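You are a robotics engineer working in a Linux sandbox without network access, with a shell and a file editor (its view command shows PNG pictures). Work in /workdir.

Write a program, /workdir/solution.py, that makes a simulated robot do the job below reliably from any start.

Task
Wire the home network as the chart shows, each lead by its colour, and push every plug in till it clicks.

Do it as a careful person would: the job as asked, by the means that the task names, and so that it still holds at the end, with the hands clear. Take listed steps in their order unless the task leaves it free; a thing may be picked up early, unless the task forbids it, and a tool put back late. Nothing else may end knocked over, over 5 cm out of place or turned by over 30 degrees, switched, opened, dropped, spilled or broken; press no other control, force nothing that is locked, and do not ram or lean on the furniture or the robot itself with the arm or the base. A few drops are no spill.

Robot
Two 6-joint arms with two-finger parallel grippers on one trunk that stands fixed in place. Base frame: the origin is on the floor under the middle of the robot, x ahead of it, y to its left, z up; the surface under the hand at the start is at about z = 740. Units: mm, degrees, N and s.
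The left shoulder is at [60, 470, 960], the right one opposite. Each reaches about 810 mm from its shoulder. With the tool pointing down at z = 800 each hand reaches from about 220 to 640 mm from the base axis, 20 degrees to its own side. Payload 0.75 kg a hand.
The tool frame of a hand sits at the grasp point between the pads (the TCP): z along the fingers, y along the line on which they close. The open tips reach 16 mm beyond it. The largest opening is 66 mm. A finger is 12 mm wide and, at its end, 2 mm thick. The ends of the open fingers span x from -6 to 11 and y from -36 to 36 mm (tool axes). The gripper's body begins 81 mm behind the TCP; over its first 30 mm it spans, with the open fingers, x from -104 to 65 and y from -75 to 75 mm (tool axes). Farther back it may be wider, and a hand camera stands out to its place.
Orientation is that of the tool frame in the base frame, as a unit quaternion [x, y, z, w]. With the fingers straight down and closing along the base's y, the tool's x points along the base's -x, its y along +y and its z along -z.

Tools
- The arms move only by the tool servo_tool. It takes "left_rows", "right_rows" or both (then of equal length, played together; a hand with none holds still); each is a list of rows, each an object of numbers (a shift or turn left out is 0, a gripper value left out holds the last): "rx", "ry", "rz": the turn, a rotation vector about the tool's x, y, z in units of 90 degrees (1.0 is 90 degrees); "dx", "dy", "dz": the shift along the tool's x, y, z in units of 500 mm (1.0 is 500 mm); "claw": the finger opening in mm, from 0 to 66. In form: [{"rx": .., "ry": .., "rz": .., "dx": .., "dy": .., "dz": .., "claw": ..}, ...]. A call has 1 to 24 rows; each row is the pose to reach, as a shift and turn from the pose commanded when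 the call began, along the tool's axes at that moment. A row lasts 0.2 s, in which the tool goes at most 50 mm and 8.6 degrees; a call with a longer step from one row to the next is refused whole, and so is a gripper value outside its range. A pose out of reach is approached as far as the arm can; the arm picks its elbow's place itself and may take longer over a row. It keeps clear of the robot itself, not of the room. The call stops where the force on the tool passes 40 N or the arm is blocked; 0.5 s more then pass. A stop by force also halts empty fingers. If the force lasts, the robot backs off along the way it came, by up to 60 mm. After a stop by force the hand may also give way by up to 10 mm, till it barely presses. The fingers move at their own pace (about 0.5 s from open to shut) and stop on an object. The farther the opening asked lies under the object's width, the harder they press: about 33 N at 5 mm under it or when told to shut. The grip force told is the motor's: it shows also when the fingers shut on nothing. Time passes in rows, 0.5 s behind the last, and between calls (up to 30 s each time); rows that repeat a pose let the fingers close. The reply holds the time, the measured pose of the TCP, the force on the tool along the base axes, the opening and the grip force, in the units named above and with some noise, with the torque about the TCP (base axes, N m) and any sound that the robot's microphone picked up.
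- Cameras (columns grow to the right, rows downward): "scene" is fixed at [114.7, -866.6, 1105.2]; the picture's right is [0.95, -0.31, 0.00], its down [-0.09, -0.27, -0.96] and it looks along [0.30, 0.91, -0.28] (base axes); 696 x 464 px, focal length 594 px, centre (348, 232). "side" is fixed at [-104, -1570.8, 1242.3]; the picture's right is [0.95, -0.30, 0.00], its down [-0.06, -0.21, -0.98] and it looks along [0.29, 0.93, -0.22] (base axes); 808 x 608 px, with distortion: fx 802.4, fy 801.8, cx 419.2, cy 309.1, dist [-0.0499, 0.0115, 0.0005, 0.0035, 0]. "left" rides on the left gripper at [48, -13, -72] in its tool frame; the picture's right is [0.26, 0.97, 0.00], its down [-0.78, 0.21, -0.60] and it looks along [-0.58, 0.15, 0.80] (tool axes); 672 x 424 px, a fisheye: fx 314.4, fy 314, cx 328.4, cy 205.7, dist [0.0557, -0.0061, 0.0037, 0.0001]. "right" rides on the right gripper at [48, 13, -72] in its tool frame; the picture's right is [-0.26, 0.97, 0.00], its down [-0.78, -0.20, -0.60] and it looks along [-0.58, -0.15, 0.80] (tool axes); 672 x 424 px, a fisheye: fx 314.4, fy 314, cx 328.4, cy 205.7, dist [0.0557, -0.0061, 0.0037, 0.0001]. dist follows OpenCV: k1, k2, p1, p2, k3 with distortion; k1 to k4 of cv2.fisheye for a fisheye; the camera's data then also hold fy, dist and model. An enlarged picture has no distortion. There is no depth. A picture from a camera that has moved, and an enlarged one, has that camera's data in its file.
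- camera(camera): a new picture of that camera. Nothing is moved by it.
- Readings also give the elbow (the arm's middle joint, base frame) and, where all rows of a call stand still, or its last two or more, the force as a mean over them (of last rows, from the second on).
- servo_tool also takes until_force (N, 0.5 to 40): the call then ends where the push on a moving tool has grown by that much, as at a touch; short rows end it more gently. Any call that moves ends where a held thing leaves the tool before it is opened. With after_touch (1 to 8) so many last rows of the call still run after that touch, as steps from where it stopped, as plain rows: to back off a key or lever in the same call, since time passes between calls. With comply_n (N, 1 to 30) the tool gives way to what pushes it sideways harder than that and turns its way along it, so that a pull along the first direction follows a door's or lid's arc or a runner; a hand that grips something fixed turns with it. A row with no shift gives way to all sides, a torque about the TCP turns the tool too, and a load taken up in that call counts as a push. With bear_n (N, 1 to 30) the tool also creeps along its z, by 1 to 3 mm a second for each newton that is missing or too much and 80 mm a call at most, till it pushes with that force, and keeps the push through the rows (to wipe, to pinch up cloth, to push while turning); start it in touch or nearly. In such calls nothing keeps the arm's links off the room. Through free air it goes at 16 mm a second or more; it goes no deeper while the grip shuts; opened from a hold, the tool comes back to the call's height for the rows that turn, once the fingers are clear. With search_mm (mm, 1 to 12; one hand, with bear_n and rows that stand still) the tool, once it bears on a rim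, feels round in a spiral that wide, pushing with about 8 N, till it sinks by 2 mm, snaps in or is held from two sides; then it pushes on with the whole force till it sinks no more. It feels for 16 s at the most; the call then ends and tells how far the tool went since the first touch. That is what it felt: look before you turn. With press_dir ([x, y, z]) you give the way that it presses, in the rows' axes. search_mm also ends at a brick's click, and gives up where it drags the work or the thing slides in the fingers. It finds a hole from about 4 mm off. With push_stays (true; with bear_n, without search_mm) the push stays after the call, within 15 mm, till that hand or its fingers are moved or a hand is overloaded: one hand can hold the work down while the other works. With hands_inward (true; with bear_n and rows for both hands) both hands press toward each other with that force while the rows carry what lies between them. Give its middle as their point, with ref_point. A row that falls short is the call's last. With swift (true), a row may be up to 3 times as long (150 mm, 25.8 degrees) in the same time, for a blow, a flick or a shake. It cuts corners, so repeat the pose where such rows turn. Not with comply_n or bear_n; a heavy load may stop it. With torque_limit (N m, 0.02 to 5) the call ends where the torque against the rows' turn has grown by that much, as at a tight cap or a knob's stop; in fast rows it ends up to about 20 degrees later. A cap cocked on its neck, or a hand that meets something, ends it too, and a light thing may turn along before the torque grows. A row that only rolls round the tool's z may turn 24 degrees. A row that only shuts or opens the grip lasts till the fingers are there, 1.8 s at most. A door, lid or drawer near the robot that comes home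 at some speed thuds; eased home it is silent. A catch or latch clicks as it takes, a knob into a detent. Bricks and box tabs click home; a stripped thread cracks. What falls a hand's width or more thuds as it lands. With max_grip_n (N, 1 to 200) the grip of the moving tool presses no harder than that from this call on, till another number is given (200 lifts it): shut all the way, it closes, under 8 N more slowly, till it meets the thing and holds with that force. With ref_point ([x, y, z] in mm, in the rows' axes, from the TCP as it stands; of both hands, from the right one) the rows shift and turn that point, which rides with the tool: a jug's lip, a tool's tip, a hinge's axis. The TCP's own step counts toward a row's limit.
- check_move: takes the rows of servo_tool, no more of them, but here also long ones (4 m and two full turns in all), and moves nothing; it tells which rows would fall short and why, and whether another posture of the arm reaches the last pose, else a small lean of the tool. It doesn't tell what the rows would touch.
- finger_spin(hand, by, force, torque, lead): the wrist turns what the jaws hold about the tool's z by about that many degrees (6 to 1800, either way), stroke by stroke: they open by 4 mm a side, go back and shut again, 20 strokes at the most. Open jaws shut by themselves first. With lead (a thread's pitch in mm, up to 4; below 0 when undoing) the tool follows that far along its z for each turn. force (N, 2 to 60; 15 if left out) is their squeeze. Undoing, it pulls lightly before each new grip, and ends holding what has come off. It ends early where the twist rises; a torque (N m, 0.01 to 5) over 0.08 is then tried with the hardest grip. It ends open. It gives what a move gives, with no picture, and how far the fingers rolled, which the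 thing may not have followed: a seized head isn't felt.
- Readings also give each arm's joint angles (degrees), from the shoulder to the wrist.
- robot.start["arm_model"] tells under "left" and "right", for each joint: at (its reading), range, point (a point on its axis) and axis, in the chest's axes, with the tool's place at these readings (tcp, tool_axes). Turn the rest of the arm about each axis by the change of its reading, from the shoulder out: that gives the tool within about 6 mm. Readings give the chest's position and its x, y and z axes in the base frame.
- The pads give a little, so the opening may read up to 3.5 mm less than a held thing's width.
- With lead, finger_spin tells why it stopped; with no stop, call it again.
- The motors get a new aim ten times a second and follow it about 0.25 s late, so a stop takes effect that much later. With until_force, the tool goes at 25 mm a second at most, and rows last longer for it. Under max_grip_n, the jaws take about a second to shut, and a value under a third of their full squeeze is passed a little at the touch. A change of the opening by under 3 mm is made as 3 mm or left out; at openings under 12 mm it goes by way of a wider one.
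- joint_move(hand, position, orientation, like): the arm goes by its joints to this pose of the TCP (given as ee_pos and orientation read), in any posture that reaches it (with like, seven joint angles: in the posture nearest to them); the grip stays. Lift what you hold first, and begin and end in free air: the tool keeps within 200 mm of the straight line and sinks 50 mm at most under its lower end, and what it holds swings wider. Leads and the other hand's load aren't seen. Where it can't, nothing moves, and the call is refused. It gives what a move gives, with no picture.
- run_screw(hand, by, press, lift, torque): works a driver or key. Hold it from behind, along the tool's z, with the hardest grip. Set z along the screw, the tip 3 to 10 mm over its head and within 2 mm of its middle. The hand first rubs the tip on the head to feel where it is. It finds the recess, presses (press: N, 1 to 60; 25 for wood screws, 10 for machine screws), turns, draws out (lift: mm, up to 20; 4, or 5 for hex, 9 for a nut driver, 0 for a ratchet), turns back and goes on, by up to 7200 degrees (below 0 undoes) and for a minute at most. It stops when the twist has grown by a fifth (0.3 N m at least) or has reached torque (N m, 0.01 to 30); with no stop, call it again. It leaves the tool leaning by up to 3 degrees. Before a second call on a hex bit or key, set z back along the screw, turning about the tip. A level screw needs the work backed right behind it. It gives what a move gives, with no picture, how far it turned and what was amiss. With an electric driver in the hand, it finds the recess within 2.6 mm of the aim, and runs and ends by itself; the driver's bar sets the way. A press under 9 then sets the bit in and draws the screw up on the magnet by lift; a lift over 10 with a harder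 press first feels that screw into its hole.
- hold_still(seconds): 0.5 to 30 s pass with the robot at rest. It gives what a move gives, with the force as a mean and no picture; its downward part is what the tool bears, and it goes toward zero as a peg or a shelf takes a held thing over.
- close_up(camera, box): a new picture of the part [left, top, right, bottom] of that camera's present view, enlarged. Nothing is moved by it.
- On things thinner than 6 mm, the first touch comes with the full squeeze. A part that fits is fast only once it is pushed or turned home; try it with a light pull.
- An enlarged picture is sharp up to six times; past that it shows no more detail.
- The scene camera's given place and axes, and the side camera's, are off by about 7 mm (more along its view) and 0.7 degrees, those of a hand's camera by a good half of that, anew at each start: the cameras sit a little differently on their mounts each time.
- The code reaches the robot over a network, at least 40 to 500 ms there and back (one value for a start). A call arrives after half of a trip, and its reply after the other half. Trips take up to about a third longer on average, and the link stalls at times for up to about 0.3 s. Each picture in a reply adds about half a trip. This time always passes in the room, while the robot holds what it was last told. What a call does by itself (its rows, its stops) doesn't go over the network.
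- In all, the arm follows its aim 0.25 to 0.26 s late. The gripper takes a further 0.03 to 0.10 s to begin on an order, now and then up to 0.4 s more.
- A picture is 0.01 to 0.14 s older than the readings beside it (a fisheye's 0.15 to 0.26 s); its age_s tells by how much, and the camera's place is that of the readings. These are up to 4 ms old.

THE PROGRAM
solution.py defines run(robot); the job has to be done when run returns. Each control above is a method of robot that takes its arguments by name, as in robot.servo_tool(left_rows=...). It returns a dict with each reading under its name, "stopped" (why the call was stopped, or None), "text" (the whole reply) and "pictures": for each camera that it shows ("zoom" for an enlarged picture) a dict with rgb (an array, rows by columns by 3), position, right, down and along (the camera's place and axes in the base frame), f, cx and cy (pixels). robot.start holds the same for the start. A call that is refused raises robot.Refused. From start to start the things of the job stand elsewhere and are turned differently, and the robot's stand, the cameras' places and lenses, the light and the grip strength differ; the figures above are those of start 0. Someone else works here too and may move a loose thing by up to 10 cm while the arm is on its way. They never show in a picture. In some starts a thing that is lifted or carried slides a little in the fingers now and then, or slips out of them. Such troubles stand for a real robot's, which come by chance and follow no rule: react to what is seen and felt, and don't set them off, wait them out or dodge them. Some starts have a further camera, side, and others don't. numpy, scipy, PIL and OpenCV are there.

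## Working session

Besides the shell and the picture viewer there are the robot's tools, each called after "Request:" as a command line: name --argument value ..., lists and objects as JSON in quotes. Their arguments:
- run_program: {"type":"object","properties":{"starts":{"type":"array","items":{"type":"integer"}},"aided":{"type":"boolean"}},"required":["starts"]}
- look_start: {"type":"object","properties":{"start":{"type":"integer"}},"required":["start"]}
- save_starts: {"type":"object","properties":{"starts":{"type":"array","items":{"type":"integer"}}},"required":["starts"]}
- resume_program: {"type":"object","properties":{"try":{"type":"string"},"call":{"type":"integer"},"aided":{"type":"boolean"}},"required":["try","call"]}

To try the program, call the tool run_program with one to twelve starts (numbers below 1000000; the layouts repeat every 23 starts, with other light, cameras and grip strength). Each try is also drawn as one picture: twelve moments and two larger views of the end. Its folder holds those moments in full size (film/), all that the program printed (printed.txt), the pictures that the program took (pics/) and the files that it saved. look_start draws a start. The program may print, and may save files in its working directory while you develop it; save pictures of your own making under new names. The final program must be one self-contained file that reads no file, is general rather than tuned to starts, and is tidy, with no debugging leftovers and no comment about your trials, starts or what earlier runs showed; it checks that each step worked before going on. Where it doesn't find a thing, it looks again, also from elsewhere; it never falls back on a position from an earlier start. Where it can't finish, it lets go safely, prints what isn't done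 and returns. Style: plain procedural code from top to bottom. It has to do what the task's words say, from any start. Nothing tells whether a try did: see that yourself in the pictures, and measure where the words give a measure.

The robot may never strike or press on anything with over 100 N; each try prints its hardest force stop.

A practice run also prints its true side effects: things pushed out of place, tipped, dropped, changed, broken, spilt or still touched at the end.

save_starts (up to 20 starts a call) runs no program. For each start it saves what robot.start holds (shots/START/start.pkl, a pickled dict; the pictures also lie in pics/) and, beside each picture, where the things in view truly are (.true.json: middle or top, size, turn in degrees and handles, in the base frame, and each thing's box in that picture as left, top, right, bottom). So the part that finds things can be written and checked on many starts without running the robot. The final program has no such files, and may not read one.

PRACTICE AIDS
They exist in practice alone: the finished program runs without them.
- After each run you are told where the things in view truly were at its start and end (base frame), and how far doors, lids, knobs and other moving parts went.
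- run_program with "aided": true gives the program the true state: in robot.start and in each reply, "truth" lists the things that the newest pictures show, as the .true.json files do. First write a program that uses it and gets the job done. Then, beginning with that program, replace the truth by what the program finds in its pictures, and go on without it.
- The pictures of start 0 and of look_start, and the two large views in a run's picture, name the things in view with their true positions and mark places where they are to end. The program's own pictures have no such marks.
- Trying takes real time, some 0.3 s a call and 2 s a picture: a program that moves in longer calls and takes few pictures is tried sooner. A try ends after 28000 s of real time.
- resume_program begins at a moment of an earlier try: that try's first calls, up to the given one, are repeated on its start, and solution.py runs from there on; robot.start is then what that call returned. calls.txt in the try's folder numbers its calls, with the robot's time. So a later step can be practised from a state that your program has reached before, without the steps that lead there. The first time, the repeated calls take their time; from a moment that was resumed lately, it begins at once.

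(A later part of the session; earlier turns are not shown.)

```bash
cd /workdir && cat src/h_plan.py dev/debug.py
```

```text
LEAD_SPAN = 350.0
JACK = np.array([0.0, 360.0, SOCKET_Z])
MAP_X, MAP_Y = np.arange(-300.0, 0.0, 2.0), np.arange(-700.0, 560.0, 2.0)


def is_plug(found):
    return found["score"] > 0.5 and found["share"] > 0.45 and found["score"] + found["share"] > 1.25


def survey(hands, wiring, filled, closely=False):
    """Look over the table from above. Gives the loose plugs and the views."""
    views = []
    for hand in hands:
        places = [(290, 310, 1000, 0), (290, 50, 1000, 3)]
        if closely:
            places += [(330, 90, 920, 5), (270, 180, 930, -8), (370, 260, 920, 0), (340, 420, 940, 0), (260, 430, 960, -8)]
        for x, y, z, pitch in places:
            pose = from_base(hand, [x, y * hand["side"], z], pitch)
            if np.isfinite(strain(hand, pose)):
                travel(hand, pose, FREE_HEIGHT, 15, 45)
                views.append(hand_view(hand, look(hand, filled, (6, 6, 6, 1.5, 1.5, 1.5), least=60)[0][0]))
        park(hand)
    plugs = []
    for colour, sockets in wiring.items():
        wanted = sum(socket not in filled for socket in sockets)
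        found = [dict(f, views=[view]) for view in views if wanted for f in find_plugs(view, colour) if is_plug(f)]
        found.sort(key=lambda f: -f["score"] - f["share"] + np.linalg.norm(f["pose"][1] - f["views"][0]["camera"][1]) / 600)
        kept = []
        for f in found:
            if len(kept) < wanted and all(np.linalg.norm(f["pose"][1] - g["pose"][1]) > 14 for g in kept):
                kept.append(f)
        plugs += kept
    return plugs, views


def clearance_map(views, plugs, moved):
    """For each place on the table, how far the nearest other lead or plug is."""
    grid = np.stack(np.broadcast_arrays(MAP_X[:, None], MAP_Y[None], 5.0), -1)
    taken = np.zeros(grid.shape[:2], bool)
    for view in views:
        leads = np.any([view["soft"][c] > 0.35 for c in COLOURS[1:] if c != moved["colour"]], axis=0) & ~view["mask"]
        taken |= sample(leads.astype(np.uint8), project(view["pic"], view["camera"], grid), cv2.INTER_NEAREST, 0) > 0
    for plug in plugs:
        if plug is not moved:
            for x in range(-60, 25, 6):
                taken |= np.linalg.norm(grid - (plug["pose"][1] + x * plug["pose"][0][:, 0]), axis=2) < 8
    return 2 * cv2.distanceTransform((~taken).astype(np.uint8), cv2.DIST_L2, 3)


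def reach_cost(hand, plug_pose, pitch, backward=False):
    tool = chain(level(plug_pose), grip_pose(BEST_GRIP, pitch, backward))
    return strain(hand, tool) + 0.3 * strain(hand, hover_pose(tool))


def direct_way(hands, plug_pose, socket):
    """The best hand and pitch to take a plug from the table straight to a socket: cost, hand, pitch."""
    ways = []
    for hand in hands:
        for pitch in PITCHES:
            cost = 1.5 * strain(hand, chain(seated(socket), grip_pose(BEST_GRIP, pitch))) + abs(pitch - 22) / 40
            if np.isfinite(cost):
                cost += reach_cost(hand, plug_pose, pitch)
            ways.append((cost, hand, pitch))
    return min(ways, key=lambda way: way[0])


def resting_places(hands, plug, socket, anchor, clearance):
    """Poses to lay a plug down in, best first, with their costs: clear of other leads and good to go on from."""
    places = []
    table_edge = 265 + hands[0]["shift"][0]
    for x in np.arange(-70, table_edge + 45, -25):
        for y in np.arange(-440, 321, 20):
            if anchor is not None and np.hypot(x - anchor[0], y - anchor[1]) > LEAD_SPAN - 40:
                continue
            for yaw in (0, -25, 25, -60, 60, -95, 95):
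                pose = (turn(Z * yaw), np.array([x, y, BODY_HALF]))
                line = pose[1] + np.arange(-30, 26, 8)[:, None] * pose[0][:, 0]
                room = sample(clearance, np.c_[line[:, 1] - MAP_Y[0], line[:, 0] - MAP_X[0]][None] / 2).min()
                cost = (max(0, 26 - room) / 8) ** 2 + abs(yaw) / 40 + abs(y - SOCKETS[socket, 1]) / 150 + abs(x + 120) / 100
                places.append((cost + np.linalg.norm(pose[1] - plug["pose"][1]) / 300, pose))
    places.sort(key=lambda place: place[0])
    return places


def detour(hands, plug, socket, places, ways):
    """The best of the ways (cost, hand, pitch, backward) to lay a plug nearer: cost, way and place."""
    best = (np.inf, None, None)
    for cost, pose in places:
        if cost >= best[0]:
            break
        first, way = min(((way[0] + reach_cost(way[1], pose, *way[2:]), way) for way in ways), key=lambda w: w[0])
        if cost + first < best[0]:
            total = cost + first + min(direct_way(hands, pose, socket)[0], 12)
            if total < best[0]:
                best = (total, way, pose)
    return best


def assign(plugs, wiring, filled):
    """Give each loose plug its socket, so that a lead doesn't cross itself, and say where the other end is."""
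    for colour, sockets in wiring.items():
        free = sorted((s for s in sockets if s not in filled), key=lambda s: SOCKETS[s, 1])
        ends = sorted((p for p in plugs if p["colour"] == colour), key=lambda p: p["pose"][1][1])
        fixed = [SOCKETS[s] for s in sockets if s in filled] + [JACK] * (len(sockets) == 1)
        if len(ends) == 1:
            free.sort(key=lambda s: abs(SOCKETS[s, 1] - ends[0]["pose"][1][1]))
        for plug, socket in zip(ends, free):
            plug["socket"] = socket
            plug["anchor"] = fixed[0] if fixed else None
            plug["mate"] = next((p["pose"][1] for p in ends if p is not plug), None)


def urgency_cost(plug, plugs):
    """What speaks against taking this plug now."""
    here, there = plug["pose"][1], SOCKETS[plug["socket"]]
    cost = choose_grip(plug["views"], plug)[0] - 1.0 * (plug["anchor"] is not None)
    if plug["mate"] is not None:
        cost += 2.0 * ((here[1] - plug["mate"][1]) * (there[1] - plug["mate"][1]) < 0)
        cost += max(0, np.linalg.norm(there - plug["mate"]) - LEAD_SPAN + 60) / 60
    for other in plugs:
        x, y, _ = other["pose"][1]
        if other is not plug and abs(y - there[1]) < 40:
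            cost += 2.0 if x > -110 else 1.0
    return cost


def work_on(hands, plug, plugs, views, filled):
    """Take one plug to its socket, or lay it where that can be done next."""
    socket = plug["socket"]
    cost, hand, pitch = direct_way(hands, plug["pose"], socket)
    places = resting_places(hands, plug, socket, plug["anchor"], clearance_map(views, plugs, plug))
    backward, spot = False, None
    if cost > 3:
        ways = [(reach_cost(h, plug["pose"], p, b) + b, h, p, b) for h in hands for p in (-10, 0) + PITCHES for b in (False, True)]
        ways = [way for way in ways if np.isfinite(way[0])]
        total, way, place = detour(hands, plug, socket, places, ways) if ways else (np.inf, None, None)
        if total + 1 < cost:
            (_, hand, pitch, backward), spot = way, place
        elif not np.isfinite(cost):
            return
    if pick_up(hand, plug, pitch, backward, filled):
        if spot is None and insert(hand, socket, filled):
            filled.append(socket)
            let_go(hand)
    if hand["held"] is not None and hand["gap"] > 3:
        if spot is None:
            spot = detour(hands, plug, socket, places, [(0, hand, pitch, backward)])[2]
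        put_down(hand, level(plug["pose"]) if spot is None else spot)
    hand["held"] = None
    park(hand)


def run(robot):
    hands = [make_hand(robot, "right"), make_hand(robot, "left")]
    if not find_row(hands):
        print("Not done: the devices were not found, so nothing is plugged in.")
        return
    wiring = read_chart(hands)
    filled, tries = [], {}
    for _ in range(30):
        if len(filled) == len(SOCKETS):
            break
        plugs, views = survey(hands, wiring, filled)
        if not plugs:
            plugs, views = survey(hands, wiring, filled, closely=True)
        if not plugs:
            break
        assign(plugs, wiring, filled)
        plug = min(plugs, key=lambda p: urgency_cost(p, plugs) + 0.7 * tries.get(p["socket"], 0))
        tries[plug["socket"]] = tries.get(plug["socket"], 0) + 1
        work_on(hands, plug, plugs, views, filled)
    for socket, name in enumerate(SOCKET_NAMES):
        if socket not in filled:
            print("Not done: no plug clicked into", name)


# ---- development layer ----
import pickle, time
np.set_printoptions(precision=1,suppress=True,linewidth=220)
DBG=dict(out=None,pics=[],depth=0,t=0,truth=None,O=None,calls=0,events=[])
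def say(*a): print(' '*DBG['depth']+f"[{DBG['calls']}]",*a,file=DBG['out'],flush=True)
def fmt(a):
    if isinstance(a,tuple) and len(a)==2 and getattr(a[0],'shape',0)==(3,3): return f"<{a[1]} {angles(a[0])}>"
    if isinstance(a,dict):
        if 'robot' in a: return a['name']
        if 'colour' in a: return f"{a['colour']}@{a['pose'][1]} h{heading(a['pose']):.0f}"
        if 'along' in a: return str(list(a.values()))
        return '{}'
    if isinstance(a,(list,tuple)): return '['+','.join(fmt(b) for b in a)+']' if len(a)<10 else '[..]'
    if isinstance(a,float): return f'{a:.2f}'
    return str(a)
def wrap(name,after=None,args=True):
    f=globals()[name]
    def g(*a,**k):
        if args: say('>',name,*[fmt(b) for b in a])
        DBG['depth']+=1
        r=f(*a,**k)
        DBG['depth']-=1
        if after: after(r,*a,**k)
        else: say('<',name,fmt(r))
        return r
    globals()[name]=g
def tr_plug(colour,p):
    if not DBG['truth'] or DBG['O'] is None: return ''
    T=[t for t in DBG['truth'] if t['name']==colour+' plug']
    if not T: return ''
    t=min(T,key=lambda t:np.linalg.norm(t['centre']-DBG['O']-p)); return f"TRUE {np.array(t['centre'])-DBG['O']} h{(t['yaw']+270)%360-180} t{t['tilt']}"
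def a_send(r,hand,rows,**k):
    DBG['calls']+=1
    extra=[l for l in r['text'].split('\n') if not l.startswith(('left','right','chest','time'))]
    d=tool_pose(hand)[0]@[rows[-1].get(n,0)*500 for n in('dx','dy','dz')]
    s=f"nose {held_pose(hand)[1]+NOSE_TIP*held_pose(hand)[0][:,0]} {angles(held_pose(hand)[0])}" if hand['held'] is not None else ''
    say('.',hand['name'][0],'d',d,'at',tool_pose(hand)[1],s,'F',hand['force'],'gap',hand['gap'],{a:b for a,b in k.items() if a!='press_dir'} or '','STOP '+str(r['stopped']) if r['stopped'] else '',extra or '',np.array(r[hand['name']+'_joint angles'])[4:].astype(int))
def a_pic(r,hand,around=None,size=0):
    DBG['calls']+=1
    p={k:v for k,v in r.items() if k!='rgb'}; p.update(jpg=cv2.imencode('.png',r['rgb'])[1],cam=hand['name'],mount=hand['mount'],gap=hand['gap'],tool=tool_pose(hand),read=hand['read'],held=hand['held'],truth=DBG['truth'],tag=str(DBG['calls']),colour=hand.get('colour'))
    DBG['pics'].append(p)
def a_look(r,hand,*a,**k):
    for p in DBG['pics'][-len(r[0]):]: p['prior']=p['tool']; p['tool']=tool_pose(hand); p['filled']=list(a[0])
    say('look pic',len(DBG['pics'])-len(r[0]),hand['name'],r[1],DBG['loc'],hand['shift'],angles(hand['turn']))
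def a_locate(r,*a): DBG['loc']=(r[1],round(r[2],2))
def a_fit(r,views,colour,*a):
    if views[0]['pic'].get('model')!='fisheye': say('fit pic',len(DBG['pics'])-1,colour,fmt(r[0]),round(r[1],2),tr_plug(colour,r[0][1]) if r[0][1][0]<-20 else '')
def a_held(r,hand,pic): say('held',r,fmt(held_pose(hand)),tr_plug(hand['colour'],held_pose(hand)[1]))
def a_survey(r,*a,**k):
    for p in r[0]: say('  plug',fmt(p),round(p['score'],2),round(p['share'],2),tr_plug(p['colour'],p['pose'][1]))
def a_grip(r,views,plug):
    if DBG['depth']>0: say('grip',fmt(r))
class Spy:
    def __init__(s,r): s.r=r; s.start=r.start; s.Refused=r.Refused
    def __getattr__(s,n):
        def f(**k):
            o=getattr(s.r,n)(**k)
            if o.get('truth'): DBG['truth']=o['truth']
            return o
        return f
wrap('send',a_send,False); wrap('take_picture',a_pic,False); wrap('look',a_look,False); wrap('locate',a_locate,False)
wrap('fit_plug',a_fit,False); wrap('measure_held',a_held,False); wrap('survey',a_survey,False); wrap('choose_grip',a_grip,False)
wrap('work_on',lambda r,*a:say('< work_on filled',a[-1]),False)
for n in ('pick_up','insert','put_down','push_home'): wrap(n)
wrap('fit_to_insert',args=False)
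if 'read_chart' not in globals():
    def read_chart(hands): return dict(white=[0],yellow=[1,2],blue=[3,6],green=[4,7],red=[5,8])
else: wrap('read_chart',lambda r,*a:say('chart',r),False)
_run=run
def run(robot):
    DBG['out']=open('log.txt','w')
    for t in robot.start.get('truth') or []:
        if t['name']=='white lead':
            c=max(t['corners'],key=lambda c:c[0]); DBG['O']=np.array([c[0]-2,c[1]-360,740.])
    t0=time.process_time()
    try: _run(Spy(robot))
    finally:
        say('cpu',time.process_time()-t0); pickle.dump(dict(pics=DBG['pics'],O=DBG['O']),open('log.pkl','wb'))
```

```bash
cd /workdir && ls runs runs/010_start0 && wc runs/010_start0/log.txt && grep -n -E "STOP|> |< |plug |heard" runs/010_start0/log.txt | cut -c1-260
```

```text
runs:
003_start0
004_start0
005_start1
005_start11
005_start16
005_start20
005_start3
005_start6
006_start0
007_start0
008_start0
009_start0
010_start0

runs/010_start0:
calls.txt
film
film.png
log.pkl
log.txt
pics
printed.txt
solution.py
  478 11065 54769 runs/010_start0/log.txt
18:[17]   plug white@[-83.1 237.1   7.6] h10 1.12 0.77 TRUE [-85. 236.   7.] h8.0 t90
19:[17]   plug yellow@[-50.4 100.3   7.6] h-2 0.94 0.74 TRUE [-51. 100.   7.] h0.0 t90
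20:[17]   plug yellow@[-48.3  -8.1   7.6] h-1 0.82 0.58 TRUE [-51. -10.   7.] h0.0 t90
21:[17]   plug blue@[-105.4 -313.6    7.6] h-6 1.19 0.85 TRUE [-107. -314.    7.] h-5.0 t90
22:[17]   plug blue@[-114.9 -424.2    7.5] h-5 1.14 0.89 TRUE [-116. -424.    7.] h-5.0 t90
23:[17]   plug green@[-127.1   72.3    7.4] h-5 1.15 0.98 TRUE [-127.   72.    8.] h-6.0 t88
24:[17]   plug green@[-116.5  182.5    7.4] h-5 1.12 1.0 TRUE [-116.  182.    7.] h-6.0 t90
25:[17]   plug red@[-132.3 -131.2    7.5] h27 1.11 0.95 TRUE [-133. -131.    7.] h27.0 t90
26:[17]   plug red@[ -81.5 -229.4    7.4] h26 1.06 1.0 TRUE [ -82. -228.    7.] h27.0 t90
27: [17] > pick_up left white@[-83.1 237.1   7.6] h10 22 False []
32:  [22] fit pic 7 white <[-83.6 236.8   8.5] [-0.6 -0.4  7.2]> 0.99 TRUE [-85. 236.   7.] h8.0 t90
37:  [26] fit pic 8 white <[-85.1 237.    7.9] [-0.2  0.4  7.3]> 0.97 TRUE [-85. 236.   7.] h8.0 t90
46: [34] < pick_up True
47: [34] > insert left 0 []
50:   [37] fit pic 10 white <[ 3.3 -0.  11.8] [  -0.3 -158.1    0.1]> 0.63 
51:   [37] fit pic 10 white <[ 2.9 -0.1  9.8] [  -0.4 -162.7    0.1]> 0.63 
52:   [37] fit pic 10 white <[ 2.7 -0.1  9.9] [  -0.4 -163.    -0. ]> 0.59 
53:   [37] fit pic 10 white <[ 2.7 -0.  10. ] [  -0.3 -163.3   -0. ]> 0.59 
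54:   [37] fit pic 10 white <[ 3.2  0.  11.9] [  -0.3 -157.9    0. ]> 0.63 
55:   [37] fit pic 10 white <[ 2.7 -0.  10.1] [   0.1 -164.4   -0.1]> 0.61 
56:   [37] fit pic 10 white <[ 3.5 -0.  12.3] [  -0.4 -153.3   -0. ]> 0.5 
57:  [37] held True <[-68.5 237.9  66.7] [ 0.1 -0.8  0.6]> TRUE [-69. 237.  66.] h1.0 t90
58:  [37] < fit_to_insert True
63:   [42] fit pic 12 white <[ 3.3  0.  11.7] [  -0.2 -158.5    0. ]> 0.63 
64:   [42] fit pic 12 white <[ 3.3 -0.  11.6] [  -0.2 -158.5    0. ]> 0.63 
65:   [42] fit pic 12 white <[ 2.9 -0.  10.1] [  -0.2 -162.7   -0.1]> 0.56 
66:   [42] fit pic 12 white <[ 2.8 -0.   9.7] [  -0.2 -163.9   -0.1]> 0.57 
67:   [42] fit pic 12 white <[ 3.3  0.  11.7] [  -0.4 -158.     0.1]> 0.63 
68:   [42] fit pic 12 white <[ 2.6 -0.   9.4] [  -0.1 -165.6   -0.2]> 0.61 
69:   [42] fit pic 12 white <[ 3.5 -0.1 11.9] [  -0.5 -145.6   -0.1]> 0.3 
70:  [42] held True <[-36.2 239.2  34.9] [-0.6 -0.6 -0.2]> TRUE [-37. 239.  34.] h0.0 t90
71:  [42] < fit_to_insert True
75:  [45] > push_home left False
78:   [48] . l d [0. 0. 0.] at [-13.1 240.4  45.9] nose [ 11.6 240.4  32.8] [ 0.8  2.3 -0.2] F [-19.8   6.1   4.5] gap 13.8 {'bear_n': 18, 'comply_n': 3}  ['heard: snap'] [-20  31  39]
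79:  [48] < push_home True
80: [48] < insert True
86:[53] < work_on filled [0]
97:[63]   plug yellow@[-51.2 100.2   7.6] h-2 1.0 0.75 TRUE [-51. 100.   7.] h0.0 t90
98:[63]   plug yellow@[-48.4  -9.2   7.6] h5 0.9 0.55 TRUE [-51. -10.   7.] h0.0 t90
99:[63]   plug blue@[-105.6 -314.2    7.6] h-5 1.2 0.85 TRUE [-107. -314.    7.] h-5.0 t90
100:[63]   plug blue@[-114.4 -424.9    7.5] h-5 1.14 0.85 TRUE [-116. -424.    7.] h-5.0 t90
101:[63]   plug green@[-127.3   72.2    7.5] h-6 1.16 1.0 TRUE [-127.   72.    8.] h-6.0 t88
102:[63]   plug green@[-117.   182.     7.4] h-5 1.12 1.0 TRUE [-116.  182.    7.] h-6.0 t90
103:[63]   plug red@[-132.2 -131.3    7.5] h27 1.1 0.98 TRUE [-133. -131.    7.] h27.0 t90
104:[63]   plug red@[ -81.2 -229.6    7.4] h27 1.07 1.0 TRUE [ -82. -228.    7.] h27.0 t90
105: [63] > pick_up right red@[-132.2 -131.3    7.5] h27 28 False [0]
111:  [69] fit pic 18 red <[-132.2 -130.3    7.1] [-1.  -0.3 26.9]> 1.0 TRUE [-133. -131.    7.] h27.0 t90
116:  [73] fit pic 19 red <[-132.3 -130.4    7.4] [ 0.3 -0.5 27.5]> 0.98 TRUE [-133. -131.    7.] h27.0 t90
124: [80] < pick_up True
125: [80] > insert right 5 [0]
129:   [84] fit pic 21 red <[ 2.3 -0.1 12.9] [  -0.3 -152.3   -0.1]> 0.95 
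130:  [84] held True <[-69.2 -73.5  62.1] [ 0.3 -0.  -0.1]> TRUE [-69. -73.  62.] h0.0 t90
131:  [84] < fit_to_insert True
136:   [89] fit pic 23 red <[ 2.3 -0.  12.7] [  -0.2 -152.4   -0.2]> 0.94 
137:  [89] held True <[-39.6 -76.6  27.3] [-0.1  0.4  0. ]> TRUE [-40. -77.  27.] h0.0 t90
138:  [89] < fit_to_insert True
150:  [100] > push_home right False
152:  [101] < push_home False
157:   [106] fit pic 25 red <[ 2.3 -0.1 12.7] [   0.1 -152.5   -0.1]> 0.94 
158:  [106] held True <[-37.7 -75.   34.3] [ 0.1 -0.2 -0. ]> TRUE [-38. -75.  34.] h0.0 t90
159:  [106] < fit_to_insert True
165:  [111] > push_home right False
167:  [112] < push_home False
174:   [119] fit pic 27 red <[ 2.3 -0.1 12.7] [   0.1 -152.6   -0.2]> 0.92 
175:  [119] held True <[-37.7 -74.5  36.8] [ 0.  -0.3 -0.2]> TRUE [-38. -75.  37.] h0.0 t91
176:  [119] < fit_to_insert True
184:  [126] > push_home right True
185:   [127] . r d [0. 0. 0.] at [-21.4 -74.5  44.1] nose [  6.1 -74.6  31.1] [-0.2  1.4 -0. ] F [0.6 1.7 6. ] gap 13.8 {'bear_n': 10, 'search_mm': 3} STOP stopped in row 6 (right hand): it sank and bears again, or is held from two sides; the commanded pose is
189:   [131] . r d [0. 0. 0.] at [-12.9 -76.   44.4] nose [ 13.8 -75.5  29.9] [-0.7  4.6  1.4] F [-19.5  -5.8   8.6] gap 13.9 {'bear_n': 24, 'comply_n': 3}  ['heard: snap'] [-19  54  58]
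190:  [131] < push_home True
191: [131] < insert True
193: [133] . r d [-8.4  0.8 59.2] at [-12.5 -80.9  48.2]  F [-0.2  0.3 -0.9] gap 25.0  STOP stopped in row 5 (right hand): the force on the tool passed its limit at 40 N (the readings are from after the stop); the commanded pose is now the measured one ['stops
198:[137] < work_on filled [0, 5]
208:[146]   plug yellow@[-50.4 100.6   7.6] h-4 0.9 0.74 TRUE [-51. 100.   7.] h0.0 t90
209:[146]   plug yellow@[-49.4  -8.2   7.6] h-0 0.88 0.54 TRUE [-51. -10.   7.] h0.0 t90
210:[146]   plug blue@[-105.5 -313.7    7.6] h-6 1.19 0.85 TRUE [-107. -314.    7.] h-5.0 t90
211:[146]   plug blue@[-114.9 -424.4    7.5] h-5 1.14 0.89 TRUE [-116. -424.    7.] h-5.0 t90
212:[146]   plug green@[-127.    72.4    7.4] h-5 1.16 0.98 TRUE [-127.   72.    8.] h-6.0 t88
213:[146]   plug green@[-116.7  183.     7.4] h-5 1.11 1.0 TRUE [-116.  182.    7.] h-6.0 t90
214:[146]   plug red@[ -74.9 -225.3    7.5] h-22 1.08 0.9 TRUE [ -75. -225.    7.] h-20.0 t90
215: [146] > pick_up right red@[ -74.9 -225.3    7.5] h-22 22 False [0,5]
220:  [151] fit pic 33 red <[ -74.5 -225.1    6.4] [ -2.7  -0.4 -21.1]> 0.95 TRUE [ -75. -225.    7.] h-20.0 t90
225:  [155] fit pic 34 red <[ -75.1 -224.8    6.5] [  0.2  -0.6 -20.2]> 1.0 TRUE [ -75. -225.    7.] h-20.0 t90
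233: [162] < pick_up True
234: [162] > insert right 8 [0,5]
237:   [165] fit pic 36 red <[ 2.5 -0.1 12.1] [   0.9 -158.7   -0.2]> 0.96 
238:  [165] held True <[ -73.9 -380.3   57.3] [ 1.1  0.3 -0.8]> TRUE [ -75. -380.   58.] h-1.0 t89
239:  [165] < fit_to_insert True
243:   [169] fit pic 38 red <[ 2.6 -0.1 12.1] [   0.6 -158.9   -0.2]> 1.0 
244:  [169] held True <[ -36.9 -383.3   34.2] [ 0.6 -0.9  0.8]> TRUE [ -38. -383.   35.] h0.0 t90
245:  [169] < fit_to_insert True
250:  [173] > push_home right False
253:   [176] . r d [0. 0. 0.] at [ -12.1 -385.7   44.5] nose [  13.3 -385.8   31.1] [-0.5  2.5  0.1] F [-19.3  -3.1   4.1] gap 13.8 {'bear_n': 18, 'comply_n': 3}  ['heard: snap', 'stops so far: 1, the hardest at 40 N'] [-12  25  28]
254:  [176] < push_home True
255: [176] < insert True
261:[181] < work_on filled [0, 5, 8]
271:[190]   plug yellow@[-50.3 100.7   7.6] h-3 0.95 0.77 TRUE [-51. 100.   7.] h0.0 t90
272:[190]   plug yellow@[-50.4  -8.5   7.6] h4 0.94 0.53 TRUE [-51. -10.   7.] h0.0 t90
273:[190]   plug blue@[-116.5 -422.8    7.5] h-5 1.13 0.89 TRUE [-116. -424.    7.] h-5.0 t90
274:[190]   plug blue@[-109.6 -312.9    7.5] h-5 0.98 0.73 TRUE [-107. -314.    7.] h-5.0 t90
275:[190]   plug green@[-127.3   72.6    7.5] h-6 1.16 0.98 TRUE [-127.   72.    8.] h-6.0 t88
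276:[190]   plug green@[-116.9  182.8    7.4] h-5 1.13 0.96 TRUE [-116.  182.    7.] h-6.0 t90
277: [190] > pick_up left yellow@[-50.3 100.7   7.6] h-3 22 False [0,5,8]
282:  [195] fit pic 44 yellow <[-50.9 100.9   7. ] [ 1.2 -0.3  0.3]> 0.98 TRUE [-51. 100.   7.] h0.0 t90
287:  [199] fit pic 45 yellow <[-51.9 100.6   7.2] [-0.4 -0.6 -0.5]> 0.98 TRUE [-51. 100.   7.] h0.0 t90
297: [208] < pick_up True
298: [208] > insert left 1 [0,5,8]
303:   [213] fit pic 47 yellow <[ 2.6  0.1 11.7] [   0.9 -157.4   -0.1]> 0.93 
304:  [213] held True <[-67.4 181.1  62.5] [-0.4  0.5 -0.4]> TRUE [-67. 181.  63.] h-1.0 t90
305:  [213] < fit_to_insert True
309:   [217] fit pic 49 yellow <[ 2.8  0.1 11.3] [   0.7 -157.1   -0. ]> 0.93 
310:  [217] held True <[-37.1 179.3  34.7] [-0.6  0.2  0.4]> TRUE [-37. 179.  35.] h0.0 t91
311:  [217] < fit_to_insert True
318:  [223] > push_home left False
321:   [226] . l d [0. 0. 0.] at [-13.7 179.7  44.1] nose [ 11.8 179.6  31.9] [ 0.6  1.3 -0.7] F [-15.1   5.    0.7] gap 13.8 {'bear_n': 18, 'comply_n': 3}  ['heard: snap', 'stops so far: 1, the hardest at 40 N'] [-24  34  48]
322:  [226] < push_home True
323: [226] < insert True
329:[231] < work_on filled [0, 5, 8, 1]
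340:[241]   plug yellow@[-48.1  -7.    7.6] h-20 0.95 0.59 TRUE [-48.  -7.   7.] h-17.0 t90
341:[241]   plug blue@[-108.7 -425.9    7.5] h-4 1.12 0.83 TRUE [-116. -424.    7.] h-5.0 t90
342:[241]   plug blue@[-102.8 -315.6    7.5] h-5 0.97 0.7 TRUE [-107. -314.    7.] h-5.0 t90
343:[241]   plug green@[-126.6   72.7    7.4] h-10 1.14 0.96 TRUE [-127.   73.    8.] h-11.0 t86
344:[241]   plug green@[-111.8  189.7    7.5] h-8 0.67 0.87 TRUE [-116.  182.    7.] h-6.0 t90
345: [241] > pick_up left yellow@[-48.1  -7.    7.6] h-20 22 False [0,5,8,1]
349: [245] < pick_up False
354:[249] < work_on filled [0, 5, 8, 1]
365:[259]   plug yellow@[-46.2  -7.    7.6] h-22 0.87 0.7 TRUE [-48.  -7.   7.] h-17.0 t90
366:[259]   plug blue@[-109.1 -427.8    7.5] h-4 1.13 0.83 TRUE [-116. -424.    7.] h-5.0 t90
367:[259]   plug blue@[-102.1 -316.9    7.6] h-6 0.99 0.62 TRUE [-107. -314.    7.] h-5.0 t90
368:[259]   plug green@[-126.3   73.3    7.4] h-10 1.14 0.96 TRUE [-127.   73.    8.] h-11.0 t86
369:[259]   plug green@[-117.4  182.2    7.5] h-7 0.78 0.79 TRUE [-116.  182.    7.] h-6.0 t90
370: [259] > pick_up left yellow@[-46.2  -7.    7.6] h-22 22 False [0,5,8,1]
374:  [263] fit pic 61 yellow <[-47.6  -6.8   6.7] [ -0.5  -1.  -16.7]> 0.99 TRUE [-48.  -7.   7.] h-17.0 t90
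378:  [266] fit pic 62 yellow <[-48.3  -7.    6.8] [ -0.6  -1.  -16.6]> 1.0 TRUE [-48.  -7.   7.] h-17.0 t90
385: [272] < pick_up True
386: [272] > insert left 2 [0,5,8,1]
391:   [277] fit pic 64 yellow <[ 3.4  0.2 12.2] [   0.5 -157.8    0.2]> 0.95 
392:  [277] held True <[-69.   76.   62.3] [-0.6  0.1 -0.6]> TRUE [-69.  76.  63.] h0.0 t90
393:  [277] < fit_to_insert True
398:   [282] fit pic 66 yellow <[ 3.5  0.1 11.9] [   0.4 -157.7    0.3]> 0.96 
399:  [282] held True <[-36.7  76.4  33.6] [ 0.2 -0.   0.3]> TRUE [-36.  76.  34.] h1.0 t90
400:  [282] < fit_to_insert True
404:  [285] > push_home left False
408:   [289] . l d [0. 0. 0.] at [-11.7  75.2  45.3] nose [12.7 75.2 31.5] [ 1.1  3.3 -0.8] F [-24.3  12.1   0.9] gap 13.9 {'bear_n': 24, 'comply_n': 3}  ['heard: snap', 'stops so far: 1, the hardest at 40 N'] [-19  51  49]
409:  [289] < push_home True
410: [289] < insert True
413: [292] . l d [ 0.8 -0.4 65.5] at [-14.8  80.4  58. ]  F [ 1.9 -1.6 -0.1] gap 25.0  STOP stopped in row 3 (left hand): the arm was blocked (hand on something outside); the commanded pose is now the measured one ['stops so far: 2, the hardest at 40 N', 'stop
415:[293] < work_on filled [0, 5, 8, 1, 2]
430:[307]   plug blue@[-109.6 -427.1    7.5] h-4 1.12 0.85 TRUE [-116. -424.    7.] h-5.0 t90
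431:[307]   plug blue@[-103.8 -316.6    7.5] h-5 0.99 0.68 TRUE [-107. -314.    7.] h-5.0 t90
432:[307]   plug green@[-110.6   90.1    7.4] h-3 0.92 0.85 TRUE [-114.   83.    8.] h-5.0 t86
433:[307]   plug green@[-116.8  182.7    7.6] h-4 0.61 0.68 TRUE [-116.  182.    7.] h-8.0 t90
434: [307] > pick_up right blue@[-109.6 -427.1    7.5] h-4 10 False [0,5,8,1,2]
438:  [311] fit pic 72 blue <[-111.2 -426.5    7.2] [-1.4 -0.1 -5. ]> 1.0 TRUE [-116. -424.    7.] h-5.0 t90
443:  [315] fit pic 73 blue <[-112.2 -426.     6.5] [-1.3  0.2 -4.9]> 1.0 TRUE [-116. -424.    7.] h-5.0 t90
452: [323] < pick_up True
453: [323] > insert right 6 [0,5,8,1,2]
458:   [328] fit pic 75 blue <[ 3.4 -0.  13. ] [  -0.  -170.8   -0.4]> 0.97 
459:  [328] held True <[ -70.7 -181.1   57.1] [ 0.4 -1.1 -0.5]> TRUE [ -71. -181.   57.] h-1.0 t92
460:  [328] < fit_to_insert True
464:   [332] fit pic 77 blue <[ 3.4 -0.  13.2] [  -0.2 -171.4   -0.4]> 1.0 
465:  [332] held True <[ -38.2 -178.5   33.8] [-0.1 -0.8  0.6]> TRUE [ -38. -179.   34.] h0.0 t91
466:  [332] < fit_to_insert True
472:  [337] > push_home right False
476:   [341] . r d [0. 0. 0.] at [ -14.3 -180.3   46.6] nose [   8.  -180.3   32.5] [ 0.   1.4 -0. ] F [-1.1 -1.1  7.7] gap 13.8 {'bear_n': 24, 'comply_n': 3} STOP stopped in row 5 (right hand): the force on the tool passed its limit at 42 N (the readings are 
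477:   [342] . r d [0. 0. 0.] at [ -15.3 -180.4   47.2] nose [   6.5 -180.5   32.4] [-1.1  3.4  0.3] F [-4.1 -2.5  5.3] gap 13.8 {'bear_n': 30, 'comply_n': 3} STOP stopped in row 5 (right hand): the force on the tool passed its limit at 44 N (the readings are 
```

```bash
cd /workdir && cat dev/tlib.py dev/show.py dev/mont.py; ls shots/0 shots/0/pics; cat shots/0/pics/*scene.true.json | head -c 5000
```

```text
import sys,time,pickle,glob; sys.path.insert(0,'/workdir/dev')
from cam import start,truth
from mont import montage
for f in sorted(glob.glob('/workdir/src/[a-e]_*.py')): exec(open(f).read())
np.set_printoptions(precision=2,suppress=True,linewidth=200)
def rd(r,h): return Rotation.from_quat(r[h+'_orientation']).as_matrix(),np.array(r[h+'_ee_pos'],float)
def org(st):
    c=max([t for t in truth(st) if t['name']=='white lead'][0]['corners'],key=lambda c:c[0]); return np.array([c[0]-2,c[1]-360,740.])
def yaw_of(R): return np.degrees(np.arctan2(R[1,0],R[0,0]))
def draw(im,pic,camera,plug,col=(255,0,255)):
    local=chain(inverse(plug),camera); P,T,N=plug_outline(local[1])
    for u in project(pic,local,np.vstack([P,[[NOSE_TIP,-5.8,4],[NOSE_TIP,5.8,4]]])): cv2.circle(im,tuple((u*8).astype(int)),8,col,-1,cv2.LINE_AA,3)
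import sys,pickle,cv2,numpy as np
sys.path.insert(0,'/workdir/dev')
from mont import montage
run=sys.argv[1]; L=pickle.load(open(f'/workdir/runs/{run}/log.pkl','rb'))['pics']
idx=[int(a) for a in sys.argv[3:]]
montage([L[i]['rgb'][:,:,::-1] for i in idx],int(sys.argv[2]),'/workdir/viz/a.png',[f"{i} {L[i]['tag']}" for i in idx])
import cv2, numpy as np, sys
def montage(ims, cols, out, labels=None):
    h=max(i.shape[0] for i in ims); w=max(i.shape[1] for i in ims)
    rows=(len(ims)+cols-1)//cols
    M=np.zeros((rows*h,cols*w,3),np.uint8)
    for k,i in enumerate(ims):
        r,c=divmod(k,cols)
        M[r*h:r*h+i.shape[0],c*w:c*w+i.shape[1]]=i
        if labels: cv2.putText(M,str(labels[k]),(c*w+4,r*h+20),0,0.6,(255,0,255),2)
    cv2.imwrite(out,M)
if __name__=='__main__':
    out=sys.argv[1]; cols=int(sys.argv[2])
    fs=sys.argv[3:]
    montage([cv2.imread(f) for f in fs],cols,out,[f.split('/')[-1][:-4] for f in fs])
shots/0:
pics
start.pkl

shots/0/pics:
000_left.json
000_left.png
000_left.true.json
000_right.json
000_right.png
000_right.true.json
000_scene.json
000_scene.png
000_scene.true.json
000_side.json
000_side.png
000_side.true.json
{"time_s": 0.0, "things": [{"name": "yellow lead", "centre": [361.0, 80.0, 743.0], "corners": [[310.0, 37.0, 742.0], [452.0, 25.0, 747.0], [451.0, 135.0, 747.0], [308.0, 123.0, 742.0]], "top_z": 747.0, "box": [278, 261, 378, 294]}, {"name": "yellow plug", "centre": [474.0, 135.0, 747.0], "size": [15.0, 15.0, 49.0], "yaw": -90.0, "tilt": 90, "foot_top_z": [740.0, 755.0], "box": [357, 256, 382, 266]}, {"name": "yellow plug", "centre": [474.0, 25.0, 747.0], "size": [15.0, 15.0, 49.0], "yaw": -90.0, "tilt": 90, "foot_top_z": [740.0, 755.0], "box": [377, 274, 405, 286]}, {"name": "blue lead", "centre": [301.0, -324.0, 743.0], "corners":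 [[386.0, -387.0, 747.0], [395.0, -277.0, 747.0], [243.0, -285.0, 742.0], [243.0, -357.0, 742.0]], "top_z": 747.0, "box": [295, 368, 458, 440]}, {"name": "blue plug", "centre": [418.0, -279.0, 747.0], "size": [15.0, 15.0, 49.0], "yaw": -95.0, "tilt": 90, "foot_top_z": [740.0, 755.0], "box": [420, 359, 460, 377]}, {"name": "blue plug", "centre": [409.0, -389.0, 747.0], "size": [15.0, 15.0, 49.0], "yaw": -95.0, "tilt": 90, "foot_top_z": [740.0, 755.0], "box": [456, 407, 502, 429]}, {"name": "green lead", "centre": [292.0, 174.0, 744.0], "corners": [[375.0, 109.0, 749.0], [387.0, 219.0, 747.0], [242.0, 216.0, 742.0], [239.0, 133.0, 745.0]], "top_z": 749.0, "box": [233, 252, 322, 278]}, {"name": "green plug", "centre": [409.0, 217.0, 747.0], "size": [15.0, 15.0, 49.0], "yaw": -96.0, "tilt": 90, "foot_top_z": [740.0, 755.0], "box": [312, 247, 337, 257]}, {"name": "green plug", "centre": [398.0, 107.0, 748.0], "size": [15.0, 15.0, 49.0], "yaw": -96.0, "tilt": 88, "foot_top_z": [739.0, 756.0], "box": [321, 265, 349, 275]}, {"name": "red lead", "centre": [318.0, -196.0, 743.0], "corners": [[292.0, -252.0, 742.0], [423.0, -204.0, 747.0], [372.0, -106.0, 747.0], [252.0, -182.0, 742.0]], "top_z": 747.0, "box": [288, 317, 419, 379]}, {"name": "red plug", "centre": [392.0, -96.0, 747.0], "size": [15.0, 15.0, 49.0], "yaw": -63.0, "tilt": 90, "foot_top_z": [740.0, 755.0], "box": [357, 305, 383, 321]}, {"name": "red plug", "centre": [443.0, -193.0, 747.0], "size": [15.0, 15.0, 49.0], "yaw": -63.0, "tilt": 90, "foot_top_z": [740.0, 755.0], "box": [416, 327, 443, 345]}, {"name": "white lead", "centre": [402.0, 345.0, 748.0], "corners": [[350.0, 278.0, 742.0], [527.0, 395.0, 773.0], [527.0, 395.0, 773.0], [340.0, 354.0, 742.0]], "top_z": 775.0, "box": [274, 213, 352, 250]}, {"name": "white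 plug", "centre": [440.0, 271.0, 747.0], "size": [15.0, 15.0, 46.0], "yaw": -82.0, "tilt": 90, "foot_top_z": [740.0, 755.0], "box": [321, 238, 342, 248]}]}
```

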